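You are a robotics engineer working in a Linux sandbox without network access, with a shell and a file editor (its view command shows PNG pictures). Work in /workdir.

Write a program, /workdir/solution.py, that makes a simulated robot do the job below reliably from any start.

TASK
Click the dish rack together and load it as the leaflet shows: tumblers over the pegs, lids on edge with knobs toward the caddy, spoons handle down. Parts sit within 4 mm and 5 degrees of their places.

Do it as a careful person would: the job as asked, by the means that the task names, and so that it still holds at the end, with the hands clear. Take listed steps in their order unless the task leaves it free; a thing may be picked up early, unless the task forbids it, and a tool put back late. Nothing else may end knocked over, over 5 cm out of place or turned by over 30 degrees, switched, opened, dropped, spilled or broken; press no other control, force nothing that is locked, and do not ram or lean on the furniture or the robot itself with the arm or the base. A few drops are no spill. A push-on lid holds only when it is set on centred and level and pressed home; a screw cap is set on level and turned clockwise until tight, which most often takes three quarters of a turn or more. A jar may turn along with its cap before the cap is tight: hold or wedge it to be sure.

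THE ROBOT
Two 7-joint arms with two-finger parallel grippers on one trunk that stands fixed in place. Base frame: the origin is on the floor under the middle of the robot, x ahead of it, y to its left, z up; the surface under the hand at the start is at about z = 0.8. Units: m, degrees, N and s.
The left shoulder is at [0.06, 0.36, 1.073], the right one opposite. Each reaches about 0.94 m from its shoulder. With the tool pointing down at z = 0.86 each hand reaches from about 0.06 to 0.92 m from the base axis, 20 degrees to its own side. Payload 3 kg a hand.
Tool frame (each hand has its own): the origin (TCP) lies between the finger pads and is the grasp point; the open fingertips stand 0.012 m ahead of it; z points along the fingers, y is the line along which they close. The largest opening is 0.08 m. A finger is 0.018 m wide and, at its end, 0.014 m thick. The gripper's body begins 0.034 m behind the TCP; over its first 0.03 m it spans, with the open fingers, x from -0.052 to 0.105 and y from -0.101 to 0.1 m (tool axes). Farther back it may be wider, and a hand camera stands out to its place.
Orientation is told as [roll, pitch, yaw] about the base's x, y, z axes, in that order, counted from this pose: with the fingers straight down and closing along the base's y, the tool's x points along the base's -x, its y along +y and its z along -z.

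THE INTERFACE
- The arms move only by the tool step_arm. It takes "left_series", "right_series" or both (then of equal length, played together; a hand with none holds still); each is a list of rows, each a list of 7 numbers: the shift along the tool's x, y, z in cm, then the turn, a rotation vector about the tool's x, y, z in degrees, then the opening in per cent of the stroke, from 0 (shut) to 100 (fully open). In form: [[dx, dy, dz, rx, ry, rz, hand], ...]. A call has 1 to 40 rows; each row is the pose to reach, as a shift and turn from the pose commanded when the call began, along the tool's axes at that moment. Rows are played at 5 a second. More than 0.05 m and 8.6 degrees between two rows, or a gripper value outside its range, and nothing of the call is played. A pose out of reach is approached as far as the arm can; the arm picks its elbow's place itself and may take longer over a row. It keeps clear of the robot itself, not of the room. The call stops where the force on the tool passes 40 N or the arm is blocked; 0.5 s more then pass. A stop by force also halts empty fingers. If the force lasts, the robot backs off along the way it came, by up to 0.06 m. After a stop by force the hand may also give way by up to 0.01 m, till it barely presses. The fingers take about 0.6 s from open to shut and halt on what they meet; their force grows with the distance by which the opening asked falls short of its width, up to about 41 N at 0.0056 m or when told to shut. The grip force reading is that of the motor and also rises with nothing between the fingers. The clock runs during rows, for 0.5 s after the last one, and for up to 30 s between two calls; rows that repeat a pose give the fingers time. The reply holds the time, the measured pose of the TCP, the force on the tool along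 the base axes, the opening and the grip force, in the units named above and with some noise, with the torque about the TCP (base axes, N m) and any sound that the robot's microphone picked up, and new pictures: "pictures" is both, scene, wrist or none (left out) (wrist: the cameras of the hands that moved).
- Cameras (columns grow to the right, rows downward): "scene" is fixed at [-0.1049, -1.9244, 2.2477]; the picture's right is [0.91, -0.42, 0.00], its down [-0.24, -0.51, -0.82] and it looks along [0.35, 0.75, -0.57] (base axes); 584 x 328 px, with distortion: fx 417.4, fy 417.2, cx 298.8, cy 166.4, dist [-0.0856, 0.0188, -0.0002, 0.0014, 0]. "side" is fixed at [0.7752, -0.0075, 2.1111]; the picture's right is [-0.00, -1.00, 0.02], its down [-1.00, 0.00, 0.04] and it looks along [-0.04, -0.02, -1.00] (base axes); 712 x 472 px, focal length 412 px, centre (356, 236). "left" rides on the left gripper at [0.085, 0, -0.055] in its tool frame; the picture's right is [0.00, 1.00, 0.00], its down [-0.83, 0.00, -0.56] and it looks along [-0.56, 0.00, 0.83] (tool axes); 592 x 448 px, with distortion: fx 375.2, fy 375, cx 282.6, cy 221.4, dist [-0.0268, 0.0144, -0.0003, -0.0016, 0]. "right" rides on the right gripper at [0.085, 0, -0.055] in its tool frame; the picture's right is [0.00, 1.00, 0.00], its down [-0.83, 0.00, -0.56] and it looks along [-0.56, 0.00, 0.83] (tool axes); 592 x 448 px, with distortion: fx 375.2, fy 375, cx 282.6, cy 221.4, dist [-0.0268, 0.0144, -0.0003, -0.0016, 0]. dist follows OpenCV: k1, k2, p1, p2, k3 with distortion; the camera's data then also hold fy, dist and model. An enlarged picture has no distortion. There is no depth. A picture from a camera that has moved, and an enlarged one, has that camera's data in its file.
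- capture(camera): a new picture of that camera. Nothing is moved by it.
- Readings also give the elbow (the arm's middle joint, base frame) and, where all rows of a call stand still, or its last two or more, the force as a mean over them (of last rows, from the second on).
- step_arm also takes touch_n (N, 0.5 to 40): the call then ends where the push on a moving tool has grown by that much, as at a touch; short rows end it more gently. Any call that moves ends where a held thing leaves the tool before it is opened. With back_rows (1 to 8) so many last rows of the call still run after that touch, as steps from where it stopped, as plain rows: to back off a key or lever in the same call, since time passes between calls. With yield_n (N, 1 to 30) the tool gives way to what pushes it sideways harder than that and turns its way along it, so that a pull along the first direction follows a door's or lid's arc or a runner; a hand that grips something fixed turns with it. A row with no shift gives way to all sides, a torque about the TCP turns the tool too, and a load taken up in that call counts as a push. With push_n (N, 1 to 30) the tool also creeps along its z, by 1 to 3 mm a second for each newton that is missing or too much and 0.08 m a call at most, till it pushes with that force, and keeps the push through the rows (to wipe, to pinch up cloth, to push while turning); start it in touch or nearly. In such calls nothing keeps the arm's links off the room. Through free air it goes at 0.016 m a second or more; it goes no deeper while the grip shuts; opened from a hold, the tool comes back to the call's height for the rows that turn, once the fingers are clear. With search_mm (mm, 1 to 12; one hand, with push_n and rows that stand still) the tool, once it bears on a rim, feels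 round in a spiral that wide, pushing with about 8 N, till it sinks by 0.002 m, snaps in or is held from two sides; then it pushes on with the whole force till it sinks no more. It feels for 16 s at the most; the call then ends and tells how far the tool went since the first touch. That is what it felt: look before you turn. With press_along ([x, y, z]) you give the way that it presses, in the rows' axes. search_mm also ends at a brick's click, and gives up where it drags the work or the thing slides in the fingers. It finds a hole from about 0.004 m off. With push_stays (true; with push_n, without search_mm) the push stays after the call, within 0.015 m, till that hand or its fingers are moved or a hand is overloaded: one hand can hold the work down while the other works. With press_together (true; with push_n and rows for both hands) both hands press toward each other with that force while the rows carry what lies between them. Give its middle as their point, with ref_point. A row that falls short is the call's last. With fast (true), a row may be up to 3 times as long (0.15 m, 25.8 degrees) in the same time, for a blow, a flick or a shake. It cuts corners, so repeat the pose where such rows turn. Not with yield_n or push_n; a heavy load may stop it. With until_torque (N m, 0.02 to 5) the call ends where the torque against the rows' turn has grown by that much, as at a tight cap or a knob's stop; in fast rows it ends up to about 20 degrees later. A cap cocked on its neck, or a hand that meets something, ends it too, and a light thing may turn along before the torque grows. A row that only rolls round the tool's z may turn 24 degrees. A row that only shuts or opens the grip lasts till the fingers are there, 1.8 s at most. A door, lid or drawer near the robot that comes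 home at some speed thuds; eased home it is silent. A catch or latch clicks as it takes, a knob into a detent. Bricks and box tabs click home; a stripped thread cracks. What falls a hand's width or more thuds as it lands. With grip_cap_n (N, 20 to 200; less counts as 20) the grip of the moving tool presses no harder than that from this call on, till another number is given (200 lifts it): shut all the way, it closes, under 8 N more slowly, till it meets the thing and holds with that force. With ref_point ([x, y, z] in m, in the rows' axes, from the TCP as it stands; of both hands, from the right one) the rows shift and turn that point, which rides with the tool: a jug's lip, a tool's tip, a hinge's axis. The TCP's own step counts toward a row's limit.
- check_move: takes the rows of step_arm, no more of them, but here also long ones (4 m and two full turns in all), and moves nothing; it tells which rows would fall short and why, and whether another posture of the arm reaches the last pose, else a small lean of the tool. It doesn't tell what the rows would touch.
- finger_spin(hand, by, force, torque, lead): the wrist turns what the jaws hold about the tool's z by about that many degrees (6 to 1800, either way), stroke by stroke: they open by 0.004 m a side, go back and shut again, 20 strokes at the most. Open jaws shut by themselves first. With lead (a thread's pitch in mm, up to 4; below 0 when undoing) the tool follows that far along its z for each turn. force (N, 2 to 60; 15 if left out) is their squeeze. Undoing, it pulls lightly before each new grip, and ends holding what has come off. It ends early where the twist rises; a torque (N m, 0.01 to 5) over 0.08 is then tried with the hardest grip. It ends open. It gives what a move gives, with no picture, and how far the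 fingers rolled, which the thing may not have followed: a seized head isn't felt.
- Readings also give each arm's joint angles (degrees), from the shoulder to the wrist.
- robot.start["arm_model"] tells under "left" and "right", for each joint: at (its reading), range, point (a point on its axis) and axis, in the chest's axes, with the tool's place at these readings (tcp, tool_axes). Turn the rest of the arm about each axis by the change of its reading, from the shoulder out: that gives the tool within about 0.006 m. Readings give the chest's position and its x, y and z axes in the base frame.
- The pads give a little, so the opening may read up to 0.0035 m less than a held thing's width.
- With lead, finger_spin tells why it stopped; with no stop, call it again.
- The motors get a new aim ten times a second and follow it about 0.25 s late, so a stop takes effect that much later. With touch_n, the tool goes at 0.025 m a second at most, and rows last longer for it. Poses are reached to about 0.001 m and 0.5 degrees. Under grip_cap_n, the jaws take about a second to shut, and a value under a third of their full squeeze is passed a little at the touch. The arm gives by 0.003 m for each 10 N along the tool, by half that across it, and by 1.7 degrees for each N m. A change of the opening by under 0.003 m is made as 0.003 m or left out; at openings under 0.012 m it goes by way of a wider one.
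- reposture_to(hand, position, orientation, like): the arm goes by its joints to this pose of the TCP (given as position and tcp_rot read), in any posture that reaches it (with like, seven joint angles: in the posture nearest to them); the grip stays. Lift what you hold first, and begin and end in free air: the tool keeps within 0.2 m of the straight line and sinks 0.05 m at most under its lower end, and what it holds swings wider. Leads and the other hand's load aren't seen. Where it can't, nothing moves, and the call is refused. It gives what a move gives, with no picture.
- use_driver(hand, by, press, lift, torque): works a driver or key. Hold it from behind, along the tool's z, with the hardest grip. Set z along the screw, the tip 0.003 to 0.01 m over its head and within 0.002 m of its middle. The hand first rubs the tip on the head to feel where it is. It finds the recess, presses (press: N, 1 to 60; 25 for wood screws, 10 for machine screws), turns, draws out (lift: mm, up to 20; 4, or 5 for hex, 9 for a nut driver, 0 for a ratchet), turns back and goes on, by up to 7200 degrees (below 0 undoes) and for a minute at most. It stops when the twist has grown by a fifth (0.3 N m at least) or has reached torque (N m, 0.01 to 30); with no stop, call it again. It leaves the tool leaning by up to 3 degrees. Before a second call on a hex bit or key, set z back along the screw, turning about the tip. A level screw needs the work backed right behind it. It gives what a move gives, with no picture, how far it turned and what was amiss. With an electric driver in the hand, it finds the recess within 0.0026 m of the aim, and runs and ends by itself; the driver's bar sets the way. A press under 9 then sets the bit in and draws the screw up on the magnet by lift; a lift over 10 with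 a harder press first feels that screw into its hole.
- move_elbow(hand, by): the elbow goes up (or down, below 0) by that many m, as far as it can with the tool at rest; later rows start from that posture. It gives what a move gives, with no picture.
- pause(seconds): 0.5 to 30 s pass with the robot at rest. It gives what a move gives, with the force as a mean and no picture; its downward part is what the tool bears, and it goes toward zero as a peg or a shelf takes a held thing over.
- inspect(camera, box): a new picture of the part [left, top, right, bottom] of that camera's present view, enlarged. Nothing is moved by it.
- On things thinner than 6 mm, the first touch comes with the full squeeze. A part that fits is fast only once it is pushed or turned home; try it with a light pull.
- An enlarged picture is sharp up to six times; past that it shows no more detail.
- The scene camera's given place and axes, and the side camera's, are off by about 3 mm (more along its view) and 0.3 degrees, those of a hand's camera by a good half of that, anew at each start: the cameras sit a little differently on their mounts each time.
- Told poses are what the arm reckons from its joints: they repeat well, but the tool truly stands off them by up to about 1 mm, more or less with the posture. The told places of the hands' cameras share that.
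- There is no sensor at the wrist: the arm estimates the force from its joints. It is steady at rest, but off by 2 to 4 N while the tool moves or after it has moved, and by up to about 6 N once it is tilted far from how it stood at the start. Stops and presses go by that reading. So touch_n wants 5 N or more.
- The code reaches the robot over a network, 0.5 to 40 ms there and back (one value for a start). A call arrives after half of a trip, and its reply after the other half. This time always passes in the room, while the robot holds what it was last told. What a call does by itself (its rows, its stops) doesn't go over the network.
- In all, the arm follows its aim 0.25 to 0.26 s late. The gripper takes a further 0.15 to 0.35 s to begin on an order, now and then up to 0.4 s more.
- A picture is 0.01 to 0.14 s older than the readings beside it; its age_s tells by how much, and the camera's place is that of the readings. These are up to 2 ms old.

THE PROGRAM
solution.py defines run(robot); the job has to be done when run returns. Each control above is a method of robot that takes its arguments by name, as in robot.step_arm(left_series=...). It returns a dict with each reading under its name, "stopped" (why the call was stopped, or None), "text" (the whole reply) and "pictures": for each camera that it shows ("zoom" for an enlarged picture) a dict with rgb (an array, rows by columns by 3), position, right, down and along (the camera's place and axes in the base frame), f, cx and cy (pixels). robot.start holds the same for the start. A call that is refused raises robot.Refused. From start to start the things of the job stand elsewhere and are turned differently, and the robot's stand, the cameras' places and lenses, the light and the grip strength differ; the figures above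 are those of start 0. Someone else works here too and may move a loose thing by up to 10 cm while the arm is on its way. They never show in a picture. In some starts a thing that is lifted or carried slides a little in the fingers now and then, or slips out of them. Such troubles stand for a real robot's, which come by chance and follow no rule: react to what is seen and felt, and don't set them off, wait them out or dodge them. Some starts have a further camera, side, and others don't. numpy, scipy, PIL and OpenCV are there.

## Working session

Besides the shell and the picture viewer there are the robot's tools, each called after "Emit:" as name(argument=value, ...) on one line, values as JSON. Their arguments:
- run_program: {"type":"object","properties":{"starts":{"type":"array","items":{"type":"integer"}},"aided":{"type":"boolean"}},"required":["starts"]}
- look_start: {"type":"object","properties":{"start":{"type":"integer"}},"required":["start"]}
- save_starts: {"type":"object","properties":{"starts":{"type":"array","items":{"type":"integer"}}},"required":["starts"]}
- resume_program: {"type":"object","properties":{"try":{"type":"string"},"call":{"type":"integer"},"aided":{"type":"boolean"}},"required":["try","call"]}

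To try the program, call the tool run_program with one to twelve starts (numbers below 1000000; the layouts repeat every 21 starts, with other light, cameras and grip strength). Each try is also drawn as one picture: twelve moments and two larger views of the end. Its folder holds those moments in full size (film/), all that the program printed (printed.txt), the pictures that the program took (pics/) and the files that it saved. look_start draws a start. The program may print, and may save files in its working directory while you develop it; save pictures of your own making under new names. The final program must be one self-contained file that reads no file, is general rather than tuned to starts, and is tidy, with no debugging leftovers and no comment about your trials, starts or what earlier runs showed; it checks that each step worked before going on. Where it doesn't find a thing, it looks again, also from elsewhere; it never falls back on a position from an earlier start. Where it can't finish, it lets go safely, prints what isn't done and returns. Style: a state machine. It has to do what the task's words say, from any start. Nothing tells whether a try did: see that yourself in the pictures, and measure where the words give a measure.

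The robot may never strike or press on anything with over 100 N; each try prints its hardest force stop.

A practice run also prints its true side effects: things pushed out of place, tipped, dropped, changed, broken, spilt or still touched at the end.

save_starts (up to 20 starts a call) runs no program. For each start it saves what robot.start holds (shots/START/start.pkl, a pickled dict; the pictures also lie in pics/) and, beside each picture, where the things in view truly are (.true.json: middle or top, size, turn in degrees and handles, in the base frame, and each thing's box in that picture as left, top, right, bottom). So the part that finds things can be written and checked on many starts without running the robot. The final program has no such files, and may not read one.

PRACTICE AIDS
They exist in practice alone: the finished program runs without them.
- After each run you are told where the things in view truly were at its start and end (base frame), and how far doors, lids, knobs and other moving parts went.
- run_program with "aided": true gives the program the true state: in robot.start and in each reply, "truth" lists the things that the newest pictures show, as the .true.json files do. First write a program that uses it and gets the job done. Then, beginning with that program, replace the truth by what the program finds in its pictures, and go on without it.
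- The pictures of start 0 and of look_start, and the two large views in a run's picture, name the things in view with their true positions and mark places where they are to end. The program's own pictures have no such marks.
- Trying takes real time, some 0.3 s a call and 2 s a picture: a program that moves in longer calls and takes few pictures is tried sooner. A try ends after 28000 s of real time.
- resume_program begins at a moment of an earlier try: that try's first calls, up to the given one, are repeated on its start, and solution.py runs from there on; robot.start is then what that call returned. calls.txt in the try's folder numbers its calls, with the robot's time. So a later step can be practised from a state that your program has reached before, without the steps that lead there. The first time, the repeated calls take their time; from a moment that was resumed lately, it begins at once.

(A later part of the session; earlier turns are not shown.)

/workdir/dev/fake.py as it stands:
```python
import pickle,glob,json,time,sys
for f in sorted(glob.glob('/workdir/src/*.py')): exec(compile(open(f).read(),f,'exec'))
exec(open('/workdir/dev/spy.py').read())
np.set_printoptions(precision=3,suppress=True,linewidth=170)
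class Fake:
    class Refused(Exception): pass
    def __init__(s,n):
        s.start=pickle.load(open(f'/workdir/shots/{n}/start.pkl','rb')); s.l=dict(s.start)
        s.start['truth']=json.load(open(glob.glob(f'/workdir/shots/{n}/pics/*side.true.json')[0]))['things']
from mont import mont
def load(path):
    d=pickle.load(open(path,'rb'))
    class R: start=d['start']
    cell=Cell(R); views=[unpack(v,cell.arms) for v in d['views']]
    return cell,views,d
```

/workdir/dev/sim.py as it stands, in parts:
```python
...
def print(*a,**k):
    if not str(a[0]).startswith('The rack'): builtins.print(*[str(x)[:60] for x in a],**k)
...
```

View /workdir/runs/025_start0/film.png

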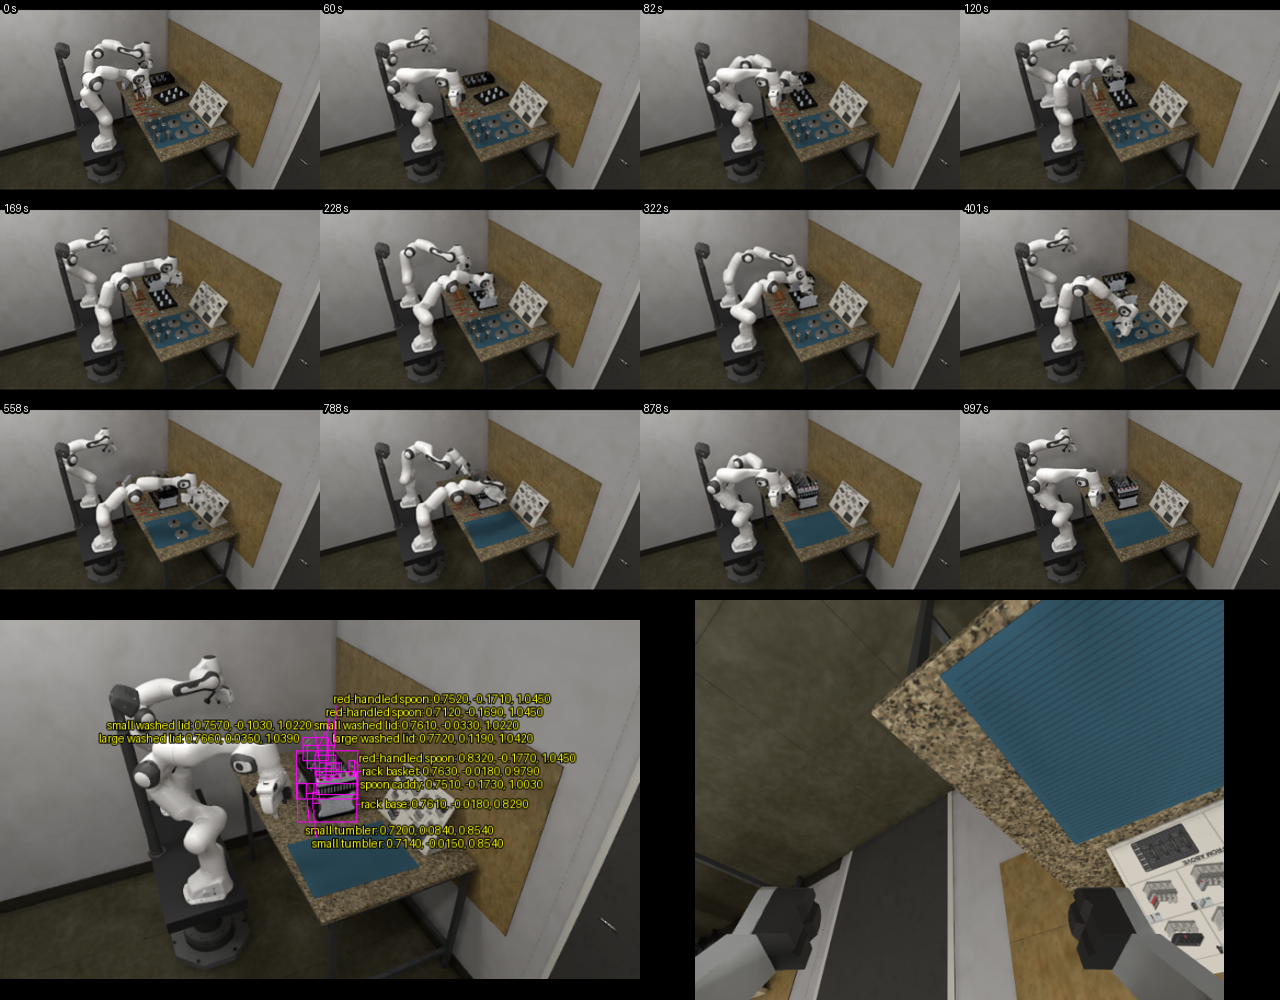

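```bash
cd /workdir && L=runs/025_start0/log.txt; grep -n "TROUBLE" $L; sed -n '/^#46 end/,/STATE choose/p' $L | grep -v "fit@" | tail -22 | cut -c1-200; echo; grep -B14 -A6 "TROUBLE the panel" $L | cut -c1-260; echo; grep -B8 -A8 "TROUBLE the right" $L | cut -c1-220;  grep -B5 -A1 "TROUBLE the spoon" $L | cut -c1-220
```

```text
113:TROUBLE the panel didn't come up
525:TROUBLE the right arm was stopped: stopped (right hand): the held thing left the tool; the commanded pose is now the measured one
947:TROUBLE the spoon is no longer where it was
STATE align end panel 1
  #59 t=98.8 r repo p=[0.6321, -0.0922, 1.1532] r=[0.3, -20.7, 59.9] F=[-1.7, -0.3, -1.7] w=0.0801
  #62 t=100.4 l step p=[0.7725, 0.1507, 0.9738] r=[-0.4, 0.0, -4.1] F=[0.3, 0.9, -1.2] w=0.0099
  #65 t=101.8 l step p=[0.7721, 0.1496, 0.9733] r=[-0.3, 0.1, -3.7] F=[0.3, 0.9, -1.3] w=0.0099
STATE insert end panel 1
  #66 t=103.7 l step p=[0.7724, 0.1499, 0.9478] r=[0.1, 0.3, -3.6] F=[0.1, -1.4, 1.1] w=0.0099 stopped in row 1 (left hand): the force on the tool changed by as much as was asked; the commanded pose n
  #67 t=104.7 l step p=[0.7726, 0.15, 0.9477] r=[0.1, 0.3, -3.7] F=[-1.2, -2.4, 4.3] w=0.0099
  #68 t=105.6 l step p=[0.7728, 0.1499, 0.9477] r=[0.1, 0.3, -3.7] F=[-2.4, -2.0, 7.5] w=0.0099
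  #69 t=106.5 l step p=[0.7726, 0.15, 0.9477] r=[0.1, 0.2, -3.7] F=[-0.8, -2.3, 10.2] w=0.0099
  #70 t=107.4 l step p=[0.7729, 0.1499, 0.9476] r=[0.1, 0.3, -3.7] F=[-3.0, -1.1, 13.8] w=0.0099
  #71 t=108.3 l step p=[0.7727, 0.1499, 0.9476] r=[0.1, 0.2, -3.7] F=[-1.7, -1.6, 15.1] w=0.0099
  #72 t=109.2 l step p=[0.7727, 0.1499, 0.9476] r=[0.1, 0.2, -3.7] F=[-2.2, -1.6, 18.0] w=0.0099
  #73 t=110.1 l step p=[0.7729, 0.15, 0.9474] r=[0.0, 0.2, -3.7] F=[-2.4, -1.2, 20.8] w=0.0099
  #74 t=111.0 l step p=[0.772, 0.15, 0.9464] r=[0.1, 0.1, -3.7] F=[-5.4, 0.5, 23.8] w=0.0099 heard: snap
  #75 t=111.8 l step p=[0.772, 0.15, 0.9464] r=[0.1, 0.1, -3.7] F=[-5.0, 0.9, 14.0] w=0.0099
STATE release end panel 1
  #76 t=113.7 l step p=[0.772, 0.15, 0.9464] r=[0.1, 0.1, -3.7] F=[1.1, 1.0, 0.7] w=0.0341
  #77 t=115.2 l step p=[0.7726, 0.151, 1.0384] r=[0.1, 0.1, -3.7] F=[-0.1, 0.2, -1.2] w=0.0341
  #78 t=116.5 l step p=[0.7726, 0.1509, 1.0388] r=[0.1, 0.1, -3.7] F=[0.7, -0.5, 0.1] w=0.0801
STATE check end panel 1
#46 end panel 1 l4/1 [-0.4 -1.9 -0.1] 0.4 
STATE choose end panel 1

#46 end panel 1 l4/1 [-0.4 -1.9 -0.1] 0.4 
STATE choose end panel 1
#80 end panel 2 r5/1 [514.1 177.2 877.0] [750.0 -187.0 830.0]
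STATE approach end panel 2
  #81 t=120.0 l repo p=[0.3716, 0.4992, 1.2486] r=[0.0, -10.1, 23.9] F=[-0.4, -0.4, 0.0] w=0.0801
  #82 t=122.5 r repo p=[0.5147, 0.1766, 1.0376] r=[0.5, 0.1, 84.6] F=[-1.7, 1.2, 0.5] w=0.0801
    fit@83 approach panel [-0.8 -2.1 -0.0] [-0.0 0.1 -0.0] s=0.86 n=364
  #84 t=125.0 r step p=[0.5141, 0.1751, 0.9734] r=[0.4, -0.2, 84.6] F=[-1.8, 2.8, 0.2] w=0.0343
    fit@85 approach panel [-0.0 0.1 0.0] [0.1 0.1 0.0] s=0.91 n=400
  #86 t=127.0 r step p=[0.5132, 0.1758, 0.9382] r=[0.4, -0.2, 84.6] F=[-2.0, 2.1, -0.2] w=0.0343
STATE grasp end panel 2
  #87 t=128.1 r step p=[0.5132, 0.1758, 0.9381] r=[0.6, 0.3, 84.6] F=[-1.8, 1.7, -0.2] w=0.0099
  #88 t=128.8 r step p=[0.5131, 0.1757, 0.9474] r=[0.6, 0.3, 84.6] F=[-2.0, 1.5, -2.1] w=0.0099
  #89 t=129.7 r step p=[0.5137, 0.1753, 0.9914] r=[0.6, 0.2, 84.6] F=[-0.7, 0.7, -1.8] w=0.0 stopped in row 2 (right hand): the held thing left the tool; the commanded pose is now the measured one
TROUBLE the panel didn't come up
STATE recover end panel 2
  #90 t=131.0 r step p=[0.5137, 0.1752, 0.9912] r=[0.6, 0.2, 84.6] F=[-0.5, 0.6, -1.6] w=0.0341
  #91 t=132.5 r step p=[0.5144, 0.1756, 1.0917] r=[0.6, 0.2, 84.6] F=[-1.4, 1.5, -0.9] w=0.0341
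  #92 t=134.2 r repo p=[0.638, -0.2282, 1.1826] r=[-10.6, 8.9, 45.3] F=[-0.5, 1.2, 0.6] w=0.0341
  #93 t=136.5 r repo p=[0.3211, -0.5795, 1.2489] r=[-0.1, -9.9, -40.0] F=[-1.4, 1.8, -0.1] w=0.0341
STATE survey end panel 2

    fit@367 approach large lid [0.3 -0.1 -0.0] [0.0 -0.1 -0.1] s=0.84 n=406
  #368 t=496.7 r step p=[0.8497, -0.5891, 0.8355] r=[-0.2, -29.9, -30.0] F=[-0.3, 0.7, 0.1] w=0.0458
STATE grasp lid 2
  #369 t=497.9 r step p=[0.8497, -0.5891, 0.8353] r=[-0.2, -29.9, -30.0] F=[-0.4, 0.7, 0.3] w=0.0257
  #370 t=498.8 r step p=[0.8494, -0.5889, 0.8448] r=[-0.2, -29.8, -30.0] F=[-0.5, 1.1, -2.0] w=0.0257
  #371 t=499.9 r step p=[0.85, -0.5887, 0.9062] r=[-0.2, -29.8, -30.0] F=[0.2, 1.9, -1.7] w=0.0257
STATE carry lid 2
  #372 t=502.3 r repo p=[0.8672, -0.5825, 1.2757] r=[45.8, 4.2, -92.2] F=[-0.9, 1.0, -0.9] w=0.0 heard: thud stopped (right hand): the held thing left the tool; the commanded pose is now the measured one
TROUBLE the right arm was stopped: stopped (right hand): the held thing left the tool; the commanded pose is now the measured one
STATE recover lid 2
  #373 t=503.4 r step p=[0.8669, -0.5826, 1.2753] r=[45.7, 4.3, -92.3] F=[0.0, 0.8, -0.9] w=0.046
  #374 t=505.1 r step p=[0.7953, -0.5851, 1.3443] r=[45.7, 4.3, -92.3] F=[-0.6, 0.9, -3.0] w=0.046
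  #375 t=507.7 r repo p=[0.3208, -0.5794, 1.2482] r=[-0.1, -10.0, -40.0] F=[-0.1, 3.4, -0.4] w=0.046
STATE survey lid 2
  #376 t=508.4 r repo p=[0.3213, -0.5795, 1.2483] r=[-0.1, -9.9, -40.0] F=[0.1, 3.5, -0.4] w=0.046
  #377 t=509.1 l step p=[0.372, 0.4992, 1.2486] r=[0.0, -9.8, 24.0] F=[1.4, -0.1, -1.7] w=0.0799
  #378 t=510.6 l repo p=[0.4317, 0.4122, 1.1609] r=[0.0, 16.5, -25.0] F=[0.1, 0.6, 0.2] w=0.0799
  #649 t=906.3 r repo p=[0.5391, -0.0222, 0.989] r=[0.1, -0.1, 60.3] F=[1.1, 1.7, 0.8] w=0.0801
  #650 t=907.4 r repo p=[0.5398, -0.0222, 0.8687] r=[0.1, 0.0, 60.3] F=[-1.9, 0.9, -0.6] w=0.0801
    fit@651 approach spoon [-0.4 -0.7 -0.1] [-0.1 0.0 -0.0] s=0.90 n=240
  #652 t=908.9 r step p=[0.5395, -0.0235, 0.8329] r=[0.1, 0.1, 60.3] F=[-0.2, 1.0, -0.7] w=0.0299
    fit@653 approach spoon [1.1 2.8 0.1] [0.0 -0.0 0.2] s=0.05 n=301
TROUBLE the spoon is no longer where it was
STATE recover spoon 5
```

```bash
cd /workdir && cat > dev/lids.py <<'E'
import pickle,glob,sys,numpy as np
for run in sys.argv[1:]:
  last=None
  for f in sorted(glob.glob(f'/workdir/runs/{run}_*/rec/0*.pkl')):
    d=pickle.load(open(f,'rb'))
    for v in d['views']:
        t=v['truth']; b=[x for x in t if 'basket' in x['name'] and x['centre'][2]>0.95]
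        if not b: continue
        b=b[0]; a=np.radians(b['yaw']-180); R=np.array([[np.cos(a),np.sin(a)],[-np.sin(a),np.cos(a)]])
        ls=sorted([(-(R@(np.array(x['centre'][:2])-b['centre'][:2]))[1]*1000,(R@(np.array(x['centre'][:2])-b['centre'][:2]))[0]*1000,x['centre'][2],x['tilt']) for x in t if 'lid' in x['name'] and 1.0<x['centre'][2]<1.05])
        s=' '.join(f'[x{x:.0f} y{-y:.0f} z{z} t{tl}]' for y,x,z,tl in ls)
        key=[tl for *_,tl in ls]
        if key!=last and ls and 'check' in f: print(f.split('/')[-1],s); last=key
E
python dev/lids.py 025; python dev/rec.py 025 2 0.6 361 431; ls runs/025_start0/rec | grep lid | tr '\n' ' '
```

```text
0360_check_lid.pkl [x-1 y137 z1.042 t82]
0431_check_lid.pkl [x-1 y137 z1.042 t82] [x-1 y53 z1.039 t93]
0456_check_lid.pkl [x-1 y137 z1.042 t82] [x-1 y53 z1.039 t93] [x-1 y-15 z1.022 t93]
0481_check_lid.pkl [x-1 y137 z1.042 t82] [x-1 y53 z1.039 t93] [x-1 y-15 z1.022 t93] [x-0 y-85 z1.022 t93]
0340_approach_lid.pkl 0342_approach_lid.pkl 0350_align_lid.pkl 0353_align_lid.pkl 0360_check_lid.pkl 0365_approach_lid.pkl 0367_approach_lid.pkl 0411_approach_lid.pkl 0413_approach_lid.pkl 0421_align_lid.pkl 0424_align_lid.pkl 0431_check_lid.pkl 0436_approach_lid.pkl 0438_approach_lid.pkl 0446_align_lid.pkl 0449_align_lid.pkl 0456_check_lid.pkl 0461_approach_lid.pkl 0463_approach_lid.pkl 0471_align_lid.pkl 0474_align_lid.pkl 0481_check_lid.pkl Traceback (most recent call last):
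  File "/workdir/dev/rec.py", line 26, in <module>
    show([glob.glob(f'/workdir/runs/{run_}_*/rec/{int(n):04d}_*')[0] for n in ns],cols=int(cols),scale=float(scale))
          ~~~~~~~~~~~~~~~~~~~~~~~~~~~~~~~~~~~~~~~~~~~~~~~~~~~~~~~^^^
IndexError: list index out of range
```

```bash
cd /workdir && python dev/rec.py 025 2 0.55 353 360 431; sed -n '/^#337 lid 1/,/STATE choose/p' runs/025_start0/log.txt | head -42| cut -c1-200
```

```text
#337 lid 1 r2/3 [858.6 -403.5 823.0] [772.3 134.4 1039.8]
STATE approach lid 1
  #338 t=458.3 l repo p=[0.372, 0.4993, 1.2487] r=[0.1, -10.0, 24.1] F=[2.8, -0.2, 0.7] w=0.0799
  #339 t=461.3 r repo p=[0.8591, -0.404, 0.9363] r=[-0.2, -33.9, -29.4] F=[-1.4, 1.8, -1.2] w=0.0801
    fit@340 approach large lid [-1.4 0.2 -0.5] [0.1 -0.1 0.1] s=1.00 n=249
  #341 t=462.5 r step p=[0.8568, -0.4026, 0.8712] r=[0.4, -34.3, -29.8] F=[-0.6, 1.3, -1.6] w=0.046
    fit@342 approach large lid [0.5 -0.6 -0.3] [0.0 -0.0 -0.3] s=0.82 n=380
  #343 t=464.5 r step p=[0.8578, -0.4046, 0.8359] r=[0.4, -33.8, -29.7] F=[-0.7, 2.9, 0.1] w=0.046
STATE grasp lid 1
  #344 t=466.1 r step p=[0.8578, -0.4045, 0.8356] r=[0.1, -33.8, -29.5] F=[-1.3, 2.8, -0.4] w=0.0257
  #345 t=466.9 r step p=[0.8576, -0.4043, 0.8456] r=[0.0, -33.8, -29.5] F=[-1.1, 1.9, -2.7] w=0.0257
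  #346 t=468.1 r step p=[0.858, -0.404, 0.9058] r=[-0.1, -33.7, -29.5] F=[1.3, -0.7, -1.8] w=0.0257
STATE carry lid 1
  #347 t=470.0 r repo p=[0.8994, -0.3717, 1.2376] r=[42.0, -2.0, -83.2] F=[-0.5, -0.1, -4.7] w=0.0257
  #348 t=472.7 r repo p=[0.771, 0.1007, 1.114] r=[22.6, 48.2, -75.0] F=[0.8, 0.6, -2.9] w=0.0257
STATE align lid 1
  #349 t=475.8 l repo p=[0.7316, 0.3426, 1.2031] r=[0.3, -35.9, -80.3] F=[-0.2, 0.0, -1.5] w=0.0799
    fit@350 align large lid [-0.6 -1.0 -0.1] [0.0 -0.2 -0.0] s=0.68 n=724 | basket [0.4 0.3 0.3] [0.1 -0.1 -0.0] s=0.60 n=670
    fit@350 align large lid [-0.0 -0.8 -0.5] [-0.0 3.2 0.1] s=0.38 n=711 | basket [0.4 0.3 0.5] [0.1 -0.1 0.0] s=0.59 n=672
    fit@350 align large lid [-1.6 -0.9 0.3] [-0.1 -4.3 -0.0] s=0.67 n=724 | basket [0.5 0.3 0.0] [0.0 -0.1 -0.0] s=0.61 n=660
    fit@350 align large lid [-0.8 -0.3 -0.2] [0.4 0.1 -0.2] s=0.33 n=673 | basket [0.3 0.4 0.1] [0.0 -0.0 -0.1] s=0.58 n=624
    fit@350 align large lid [-3.2 -0.1 -1.0] [0.2 -5.1 -0.2] s=0.32 n=711 | basket [0.5 0.3 0.3] [0.1 -0.1 -0.0] s=0.58 n=635
  #352 t=478.8 r step p=[0.7699, 0.1041, 1.0899] r=[23.0, 48.9, -75.0] F=[1.0, -0.3, -2.3] w=0.0257
    fit@353 align large lid [0.3 0.1 -0.1] [-0.0 -0.1 -0.0] s=0.65 n=721 | basket [0.0 -0.1 0.1] [0.0 -0.0 -0.1] s=0.55 n=520
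    fit@353 align large lid [0.3 0.1 -0.1] [-0.1 4.9 -0.1] s=0.65 n=722 | basket [0.0 -0.1 0.1] [0.0 -0.0 -0.1] s=0.56 n=521
    fit@353 align large lid [-0.7 0.2 0.3] [-0.1 -4.1 0.1] s=0.65 n=718 | basket [0.1 -0.1 -0.1] [0.0 -0.0 -0.1] s=0.57 n=521
    fit@353 align large lid [0.7 0.5 -1.0] [0.5 -0.8 -0.3] s=0.33 n=676 | basket [-0.0 -0.1 -0.3] [-0.0 -0.0 -0.2] s=0.56 n=509
    fit@353 align large lid [-3.6 0.6 0.5] [0.0 -6.0 -0.0] s=0.33 n=698 | basket [0.1 -0.2 -0.2] [0.0 -0.0 -0.1] s=0.57 n=514
  #355 t=480.7 r step p=[0.7714, 0.1024, 1.0906] r=[23.0, 48.9, -75.1] F=[0.5, 0.1, -2.4] w=0.0257
STATE insert lid 1
  #356 t=483.1 r step p=[0.7714, 0.1032, 1.0429] r=[23.5, 48.6, -74.1] F=[-0.3, -1.1, -2.6] w=0.0257
STATE release lid 1
  #357 t=484.2 r step p=[0.7714, 0.1032, 1.043] r=[23.5, 48.5, -74.1] F=[-0.2, -1.4, -1.7] w=0.0458
  #358 t=485.7 r step p=[0.7705, 0.1027, 1.1432] r=[23.5, 48.5, -74.1] F=[2.0, 0.3, -0.8] w=0.0458
  #359 t=486.8 r step p=[0.7707, 0.1025, 1.1432] r=[23.5, 48.5, -74.1] F=[1.9, 0.1, -1.0] w=0.0796
STATE check lid 1
    fit@360 check large lid [2.9 -0.0 -1.7] [-0.0 0.1 1.2] s=0.14 n=440 | basket [-0.0 0.0 -0.5] [0.1 -0.0 -0.1] s=0.56 n=753
#337 lid 1 r2/3 [2.8 0.3 -1.4] 1.3 
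STATE choose lid 1
```

View /workdir/v/rec.png

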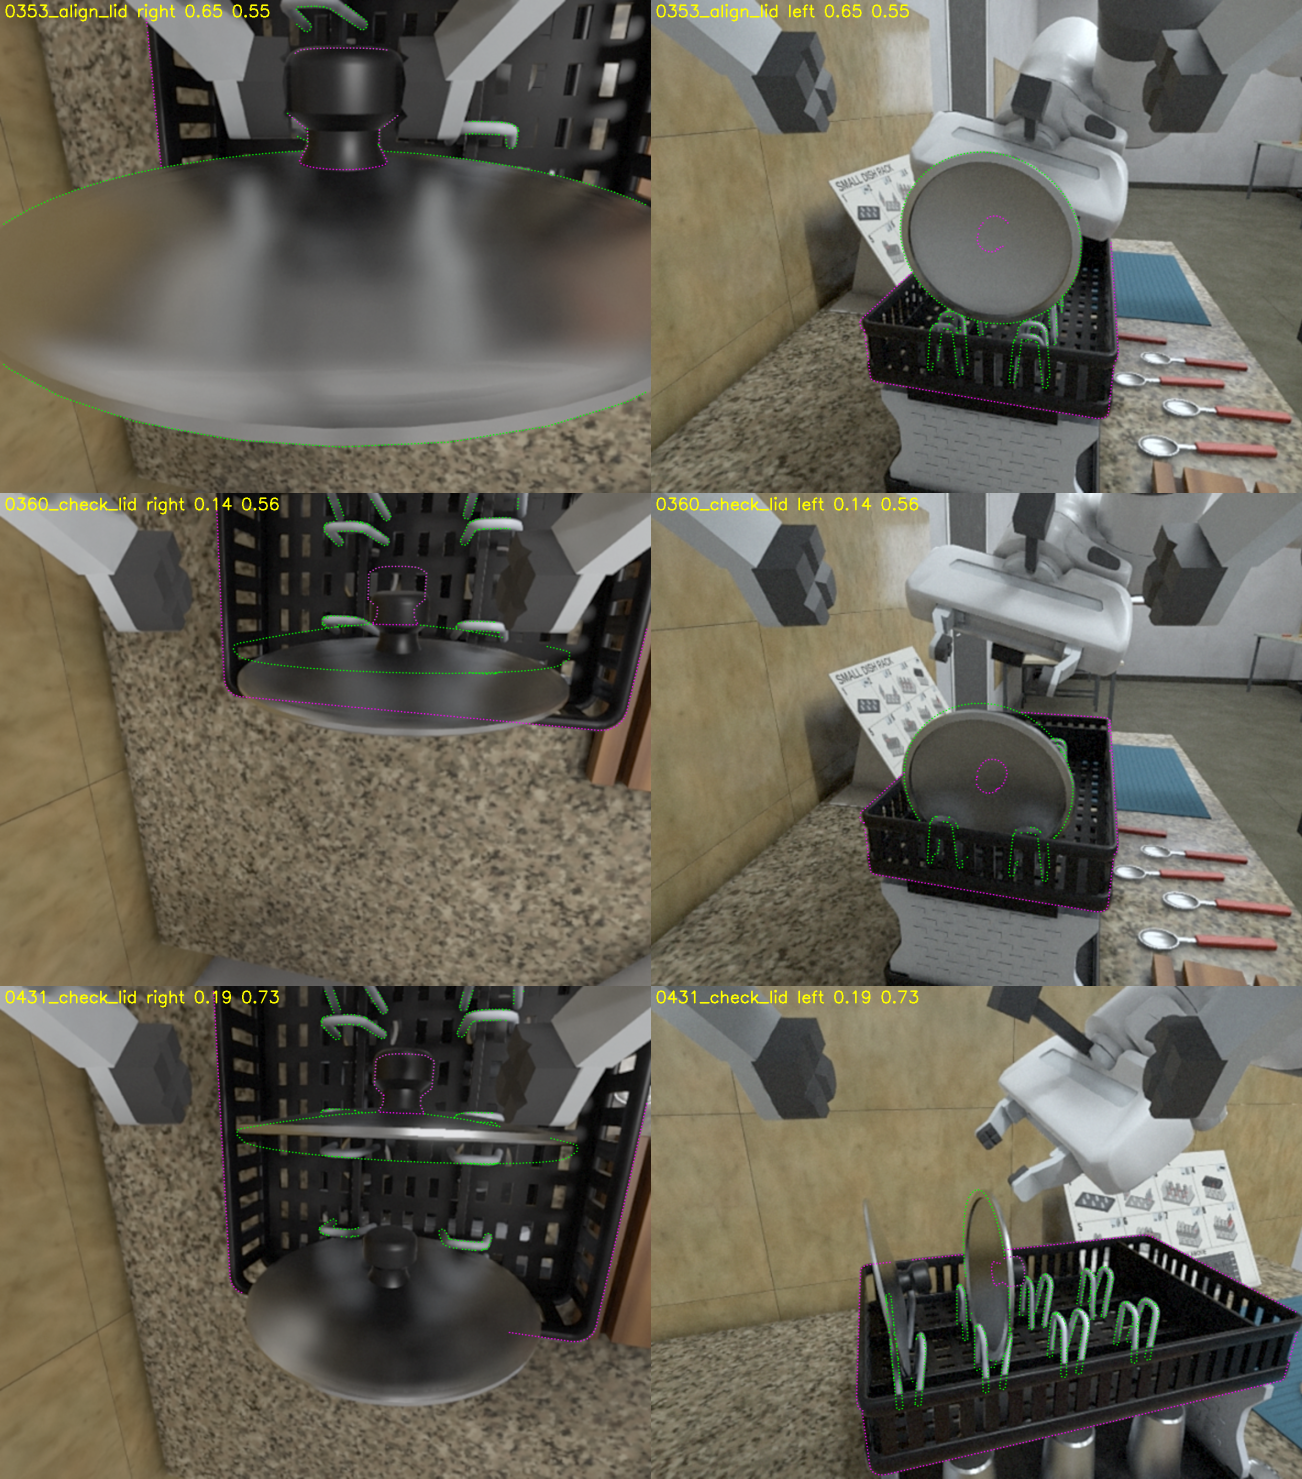

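```bash
cd /workdir && L=runs/025_start0/log.txt; grep -A1 "^survey [34]" $L | cut -c1-900 | grep -o "large lid[^l]*\|spoon\[[^s]*" | tr '\n' ' '; echo; grep "fit@" $L | awk '{k=$1; if(k!=p) print; p=k}' | sed -E 's/\[[^]]*\]//g; s/fit@//; s/ +/ /g; s/approach/ap/; s/n=//g; s/s=//g' | tr '\n' ';' | fold -w 4000
```

```text
large lid[774.5 109.8 1038.8]-3 mat with the  large lid[905.0 -554.2 822.5]-0 spoon[527.4 22.3 805.4]96 spoon[483.8 -47.3 805.2]91 spoon[495.6 -159.1 805.1]89 spoon[544.7 -101.9 805.3]95 spoon[601.7 -220.2 805.1]85 caddy[499.3 462.4 842.7]51 pane large lid[774.7 110.0 1038.8]-3  large lid[765.8 38.7 1040.9]-5 sma spoon[833.1 -176.8 1045.7]176  spoon[791.5 -178.4 1049.8]175  spoon[753.2 -171.1 1045.5]176  spoon[711.7 -169.1 1045.9]176 mat with the leaflet behind it[803.9 -416.0 955.0]-3  spoon[464.8 -49.4 805.0]151 panel holder[549.8 173.7 810.5]85 
 32 ap base 0.81 490; 34 ap base 0.75 358; 40 set_down base 0.95 259; 46 check base 0.98 487; 50 ap panel 0.75 353; 52 ap panel 0.70 383; 60 align panel 0.94 476 | base 0.98 722; 63 align panel 0.94 464 | base 0.98 667; 79 check panel 0.90 492 | base 0.94 750; 83 ap panel 0.86 364; 85 ap panel 0.91 400; 132 ap panel 0.81 390; 134 ap panel 0.89 407; 142 align panel 0.85 451 | base 0.97 797; 145 align panel 0.89 446 | base 0.97 768; 161 check panel 0.81 503 | base 0.98 841; 165 ap tumbler 0.85 201; 167 ap tumbler 0.86 308; 175 align tumbler 0.89 370 | base 0.92 515; 178 align tumbler 0.86 363 | base 0.91 501; 185 check tumbler 0.72 335 | base 0.90 523; 190 ap tumbler 0.69 243; 192 ap tumbler 0.49 376; 200 align tumbler 0.62 509 | base 0.98 440; 203 align tumbler 0.67 377 | base 0.96 399; 210 check tumbler 0.65 377 | base 0.97 303; 215 ap tumbler 0.90 200; 217 ap tumbler 0.89 309; 226 align tumbler 0.89 367 |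 base 0.89 390; 229 align tumbler 0.85 362 | base 0.88 393; 236 check tumbler 0.81 314 | base 0.85 376; 241 ap tumbler 0.67 262; 243 ap tumbler 0.63 357; 251 align tumbler 0.61 355 | base 0.85 302; 254 align tumbler 0.64 349 | base 0.83 281; 261 check tumbler 0.69 363 | base 0.77 212; 266 ap tumbler 0.70 217; 268 ap tumbler 0.66 327; 276 align tumbler 0.73 405 | base 0.84 489; 279 align tumbler 0.73 398 | base 0.82 477; 286 check tumbler 0.71 354 | base 0.84 486; 291 ap tumbler 0.92 200; 293 ap tumbler 0.91 310; 301 align tumbler 0.82 371 | base 0.84 211; 304 align tumbler 0.79 359 | base 0.84 176; 311 check tumbler 0.81 310 | base 0.97 248; 316 ap basket 0.90 1040; 318 ap basket 0.94 882; 326 align basket 0.84 1792 | base 0.92 172; 329 align basket 0.82 1786 | base 0.93 124; 336 check basket 0.80 1976 | base 0.95 112; 340 ap large lid 1.00 249; 342 ap large lid 0.82 380; 350 align large lid 0.68 724 | basket 0.60 670; 353 align large lid 0.65 721 | basket 0.55 520; 360 check large lid 0.14 440 | basket 0.56 753; 365 ap large lid 0.96 263; 367 ap large lid 0.84 406; 411 ap large lid 0.88 182; 413 ap large lid 0.69 328; 421 align large lid 0.68 667 | basket 0.74 1263; 424 align large lid 0.67 664 | basket 0.72 1200; 431 check large lid 0.19 427 | basket 0.73 1475; 436 ap small lid 0.99 223; 438 ap small lid 0.75 404; 446 align small lid 0.61 638 | basket 0.84 1150; 449 align small lid 0.58 631 | basket 0.82 1088; 456 check small lid 0.30 370 | basket 0.79 1369; 461 ap small lid 0.88 234; 463 ap small lid 0.75 404; 471 align small lid 0.68 626 | basket 0.78 1174; 474 align small lid 0.72 620 | basket 0.78 1140; 481 check small lid 0.35 354 | basket 0.76 1248; 485 ap caddy 1.00 295; 487 ap caddy 1.00 294; 493 set_down caddy 1.00 286; 499 check caddy 1.00 294; 503 ap caddy 1.00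 293; 505 ap caddy 0.99 336; 514 align caddy 0.77 468 | basket 0.64 833; 517 align caddy 0.77 462 | basket 0.65 757; 524 check caddy 0.77 241 | basket 0.68 966; 529 ap spoon 0.82 239; 531 ap spoon 0.85 294; 540 align spoon 0.95 347 | caddy 0.99 93; 543 align spoon 0.95 344 | caddy 0.96 94; 550 check spoon 0.77 120 | caddy 0.55 236; 555 ap spoon 0.82 240; 557 ap spoon 0.90 296; 565 align spoon 0.95 345 | caddy 0.89 85; 568 align spoon 0.95 340 | caddy 0.95 75; 575 check spoon 0.31 145 | caddy 0.56 270; 580 ap spoon 0.84 237; 582 ap spoon 0.88 299; 590 align spoon 0.95 346 | caddy 0.83 69; 593 align spoon 0.94 341 | caddy 0.90 61; 600 check spoon 0.79 122 | caddy 0.45 259; 606 ap spoon 0.82 238; 608 ap spoon 0.86 296; 616 align spoon 0.93 347 | caddy 0.87 50; 619 align spoon 0.93 337 | caddy 0.85 49; 626 check spoon 0.76 130 | caddy 0.35 227; 631 ap spoon 0.87 258; 633 ap spoon 0.88 282; 640 set_down spoon 0.80 191; 646 check spoon 0.90 256; 651 ap spoon 0.90 240; 653 ap spoon 0.05 301; 696 ap spoon 0.92 239; 698 ap spoon 0.89 298; 706 align spoon 0.92 345 | caddy 0.85 38; 709 align spoon 0.90 337 | caddy 0.84 35; 716 check spoon 0.78 129 | caddy 0.34 171;
```

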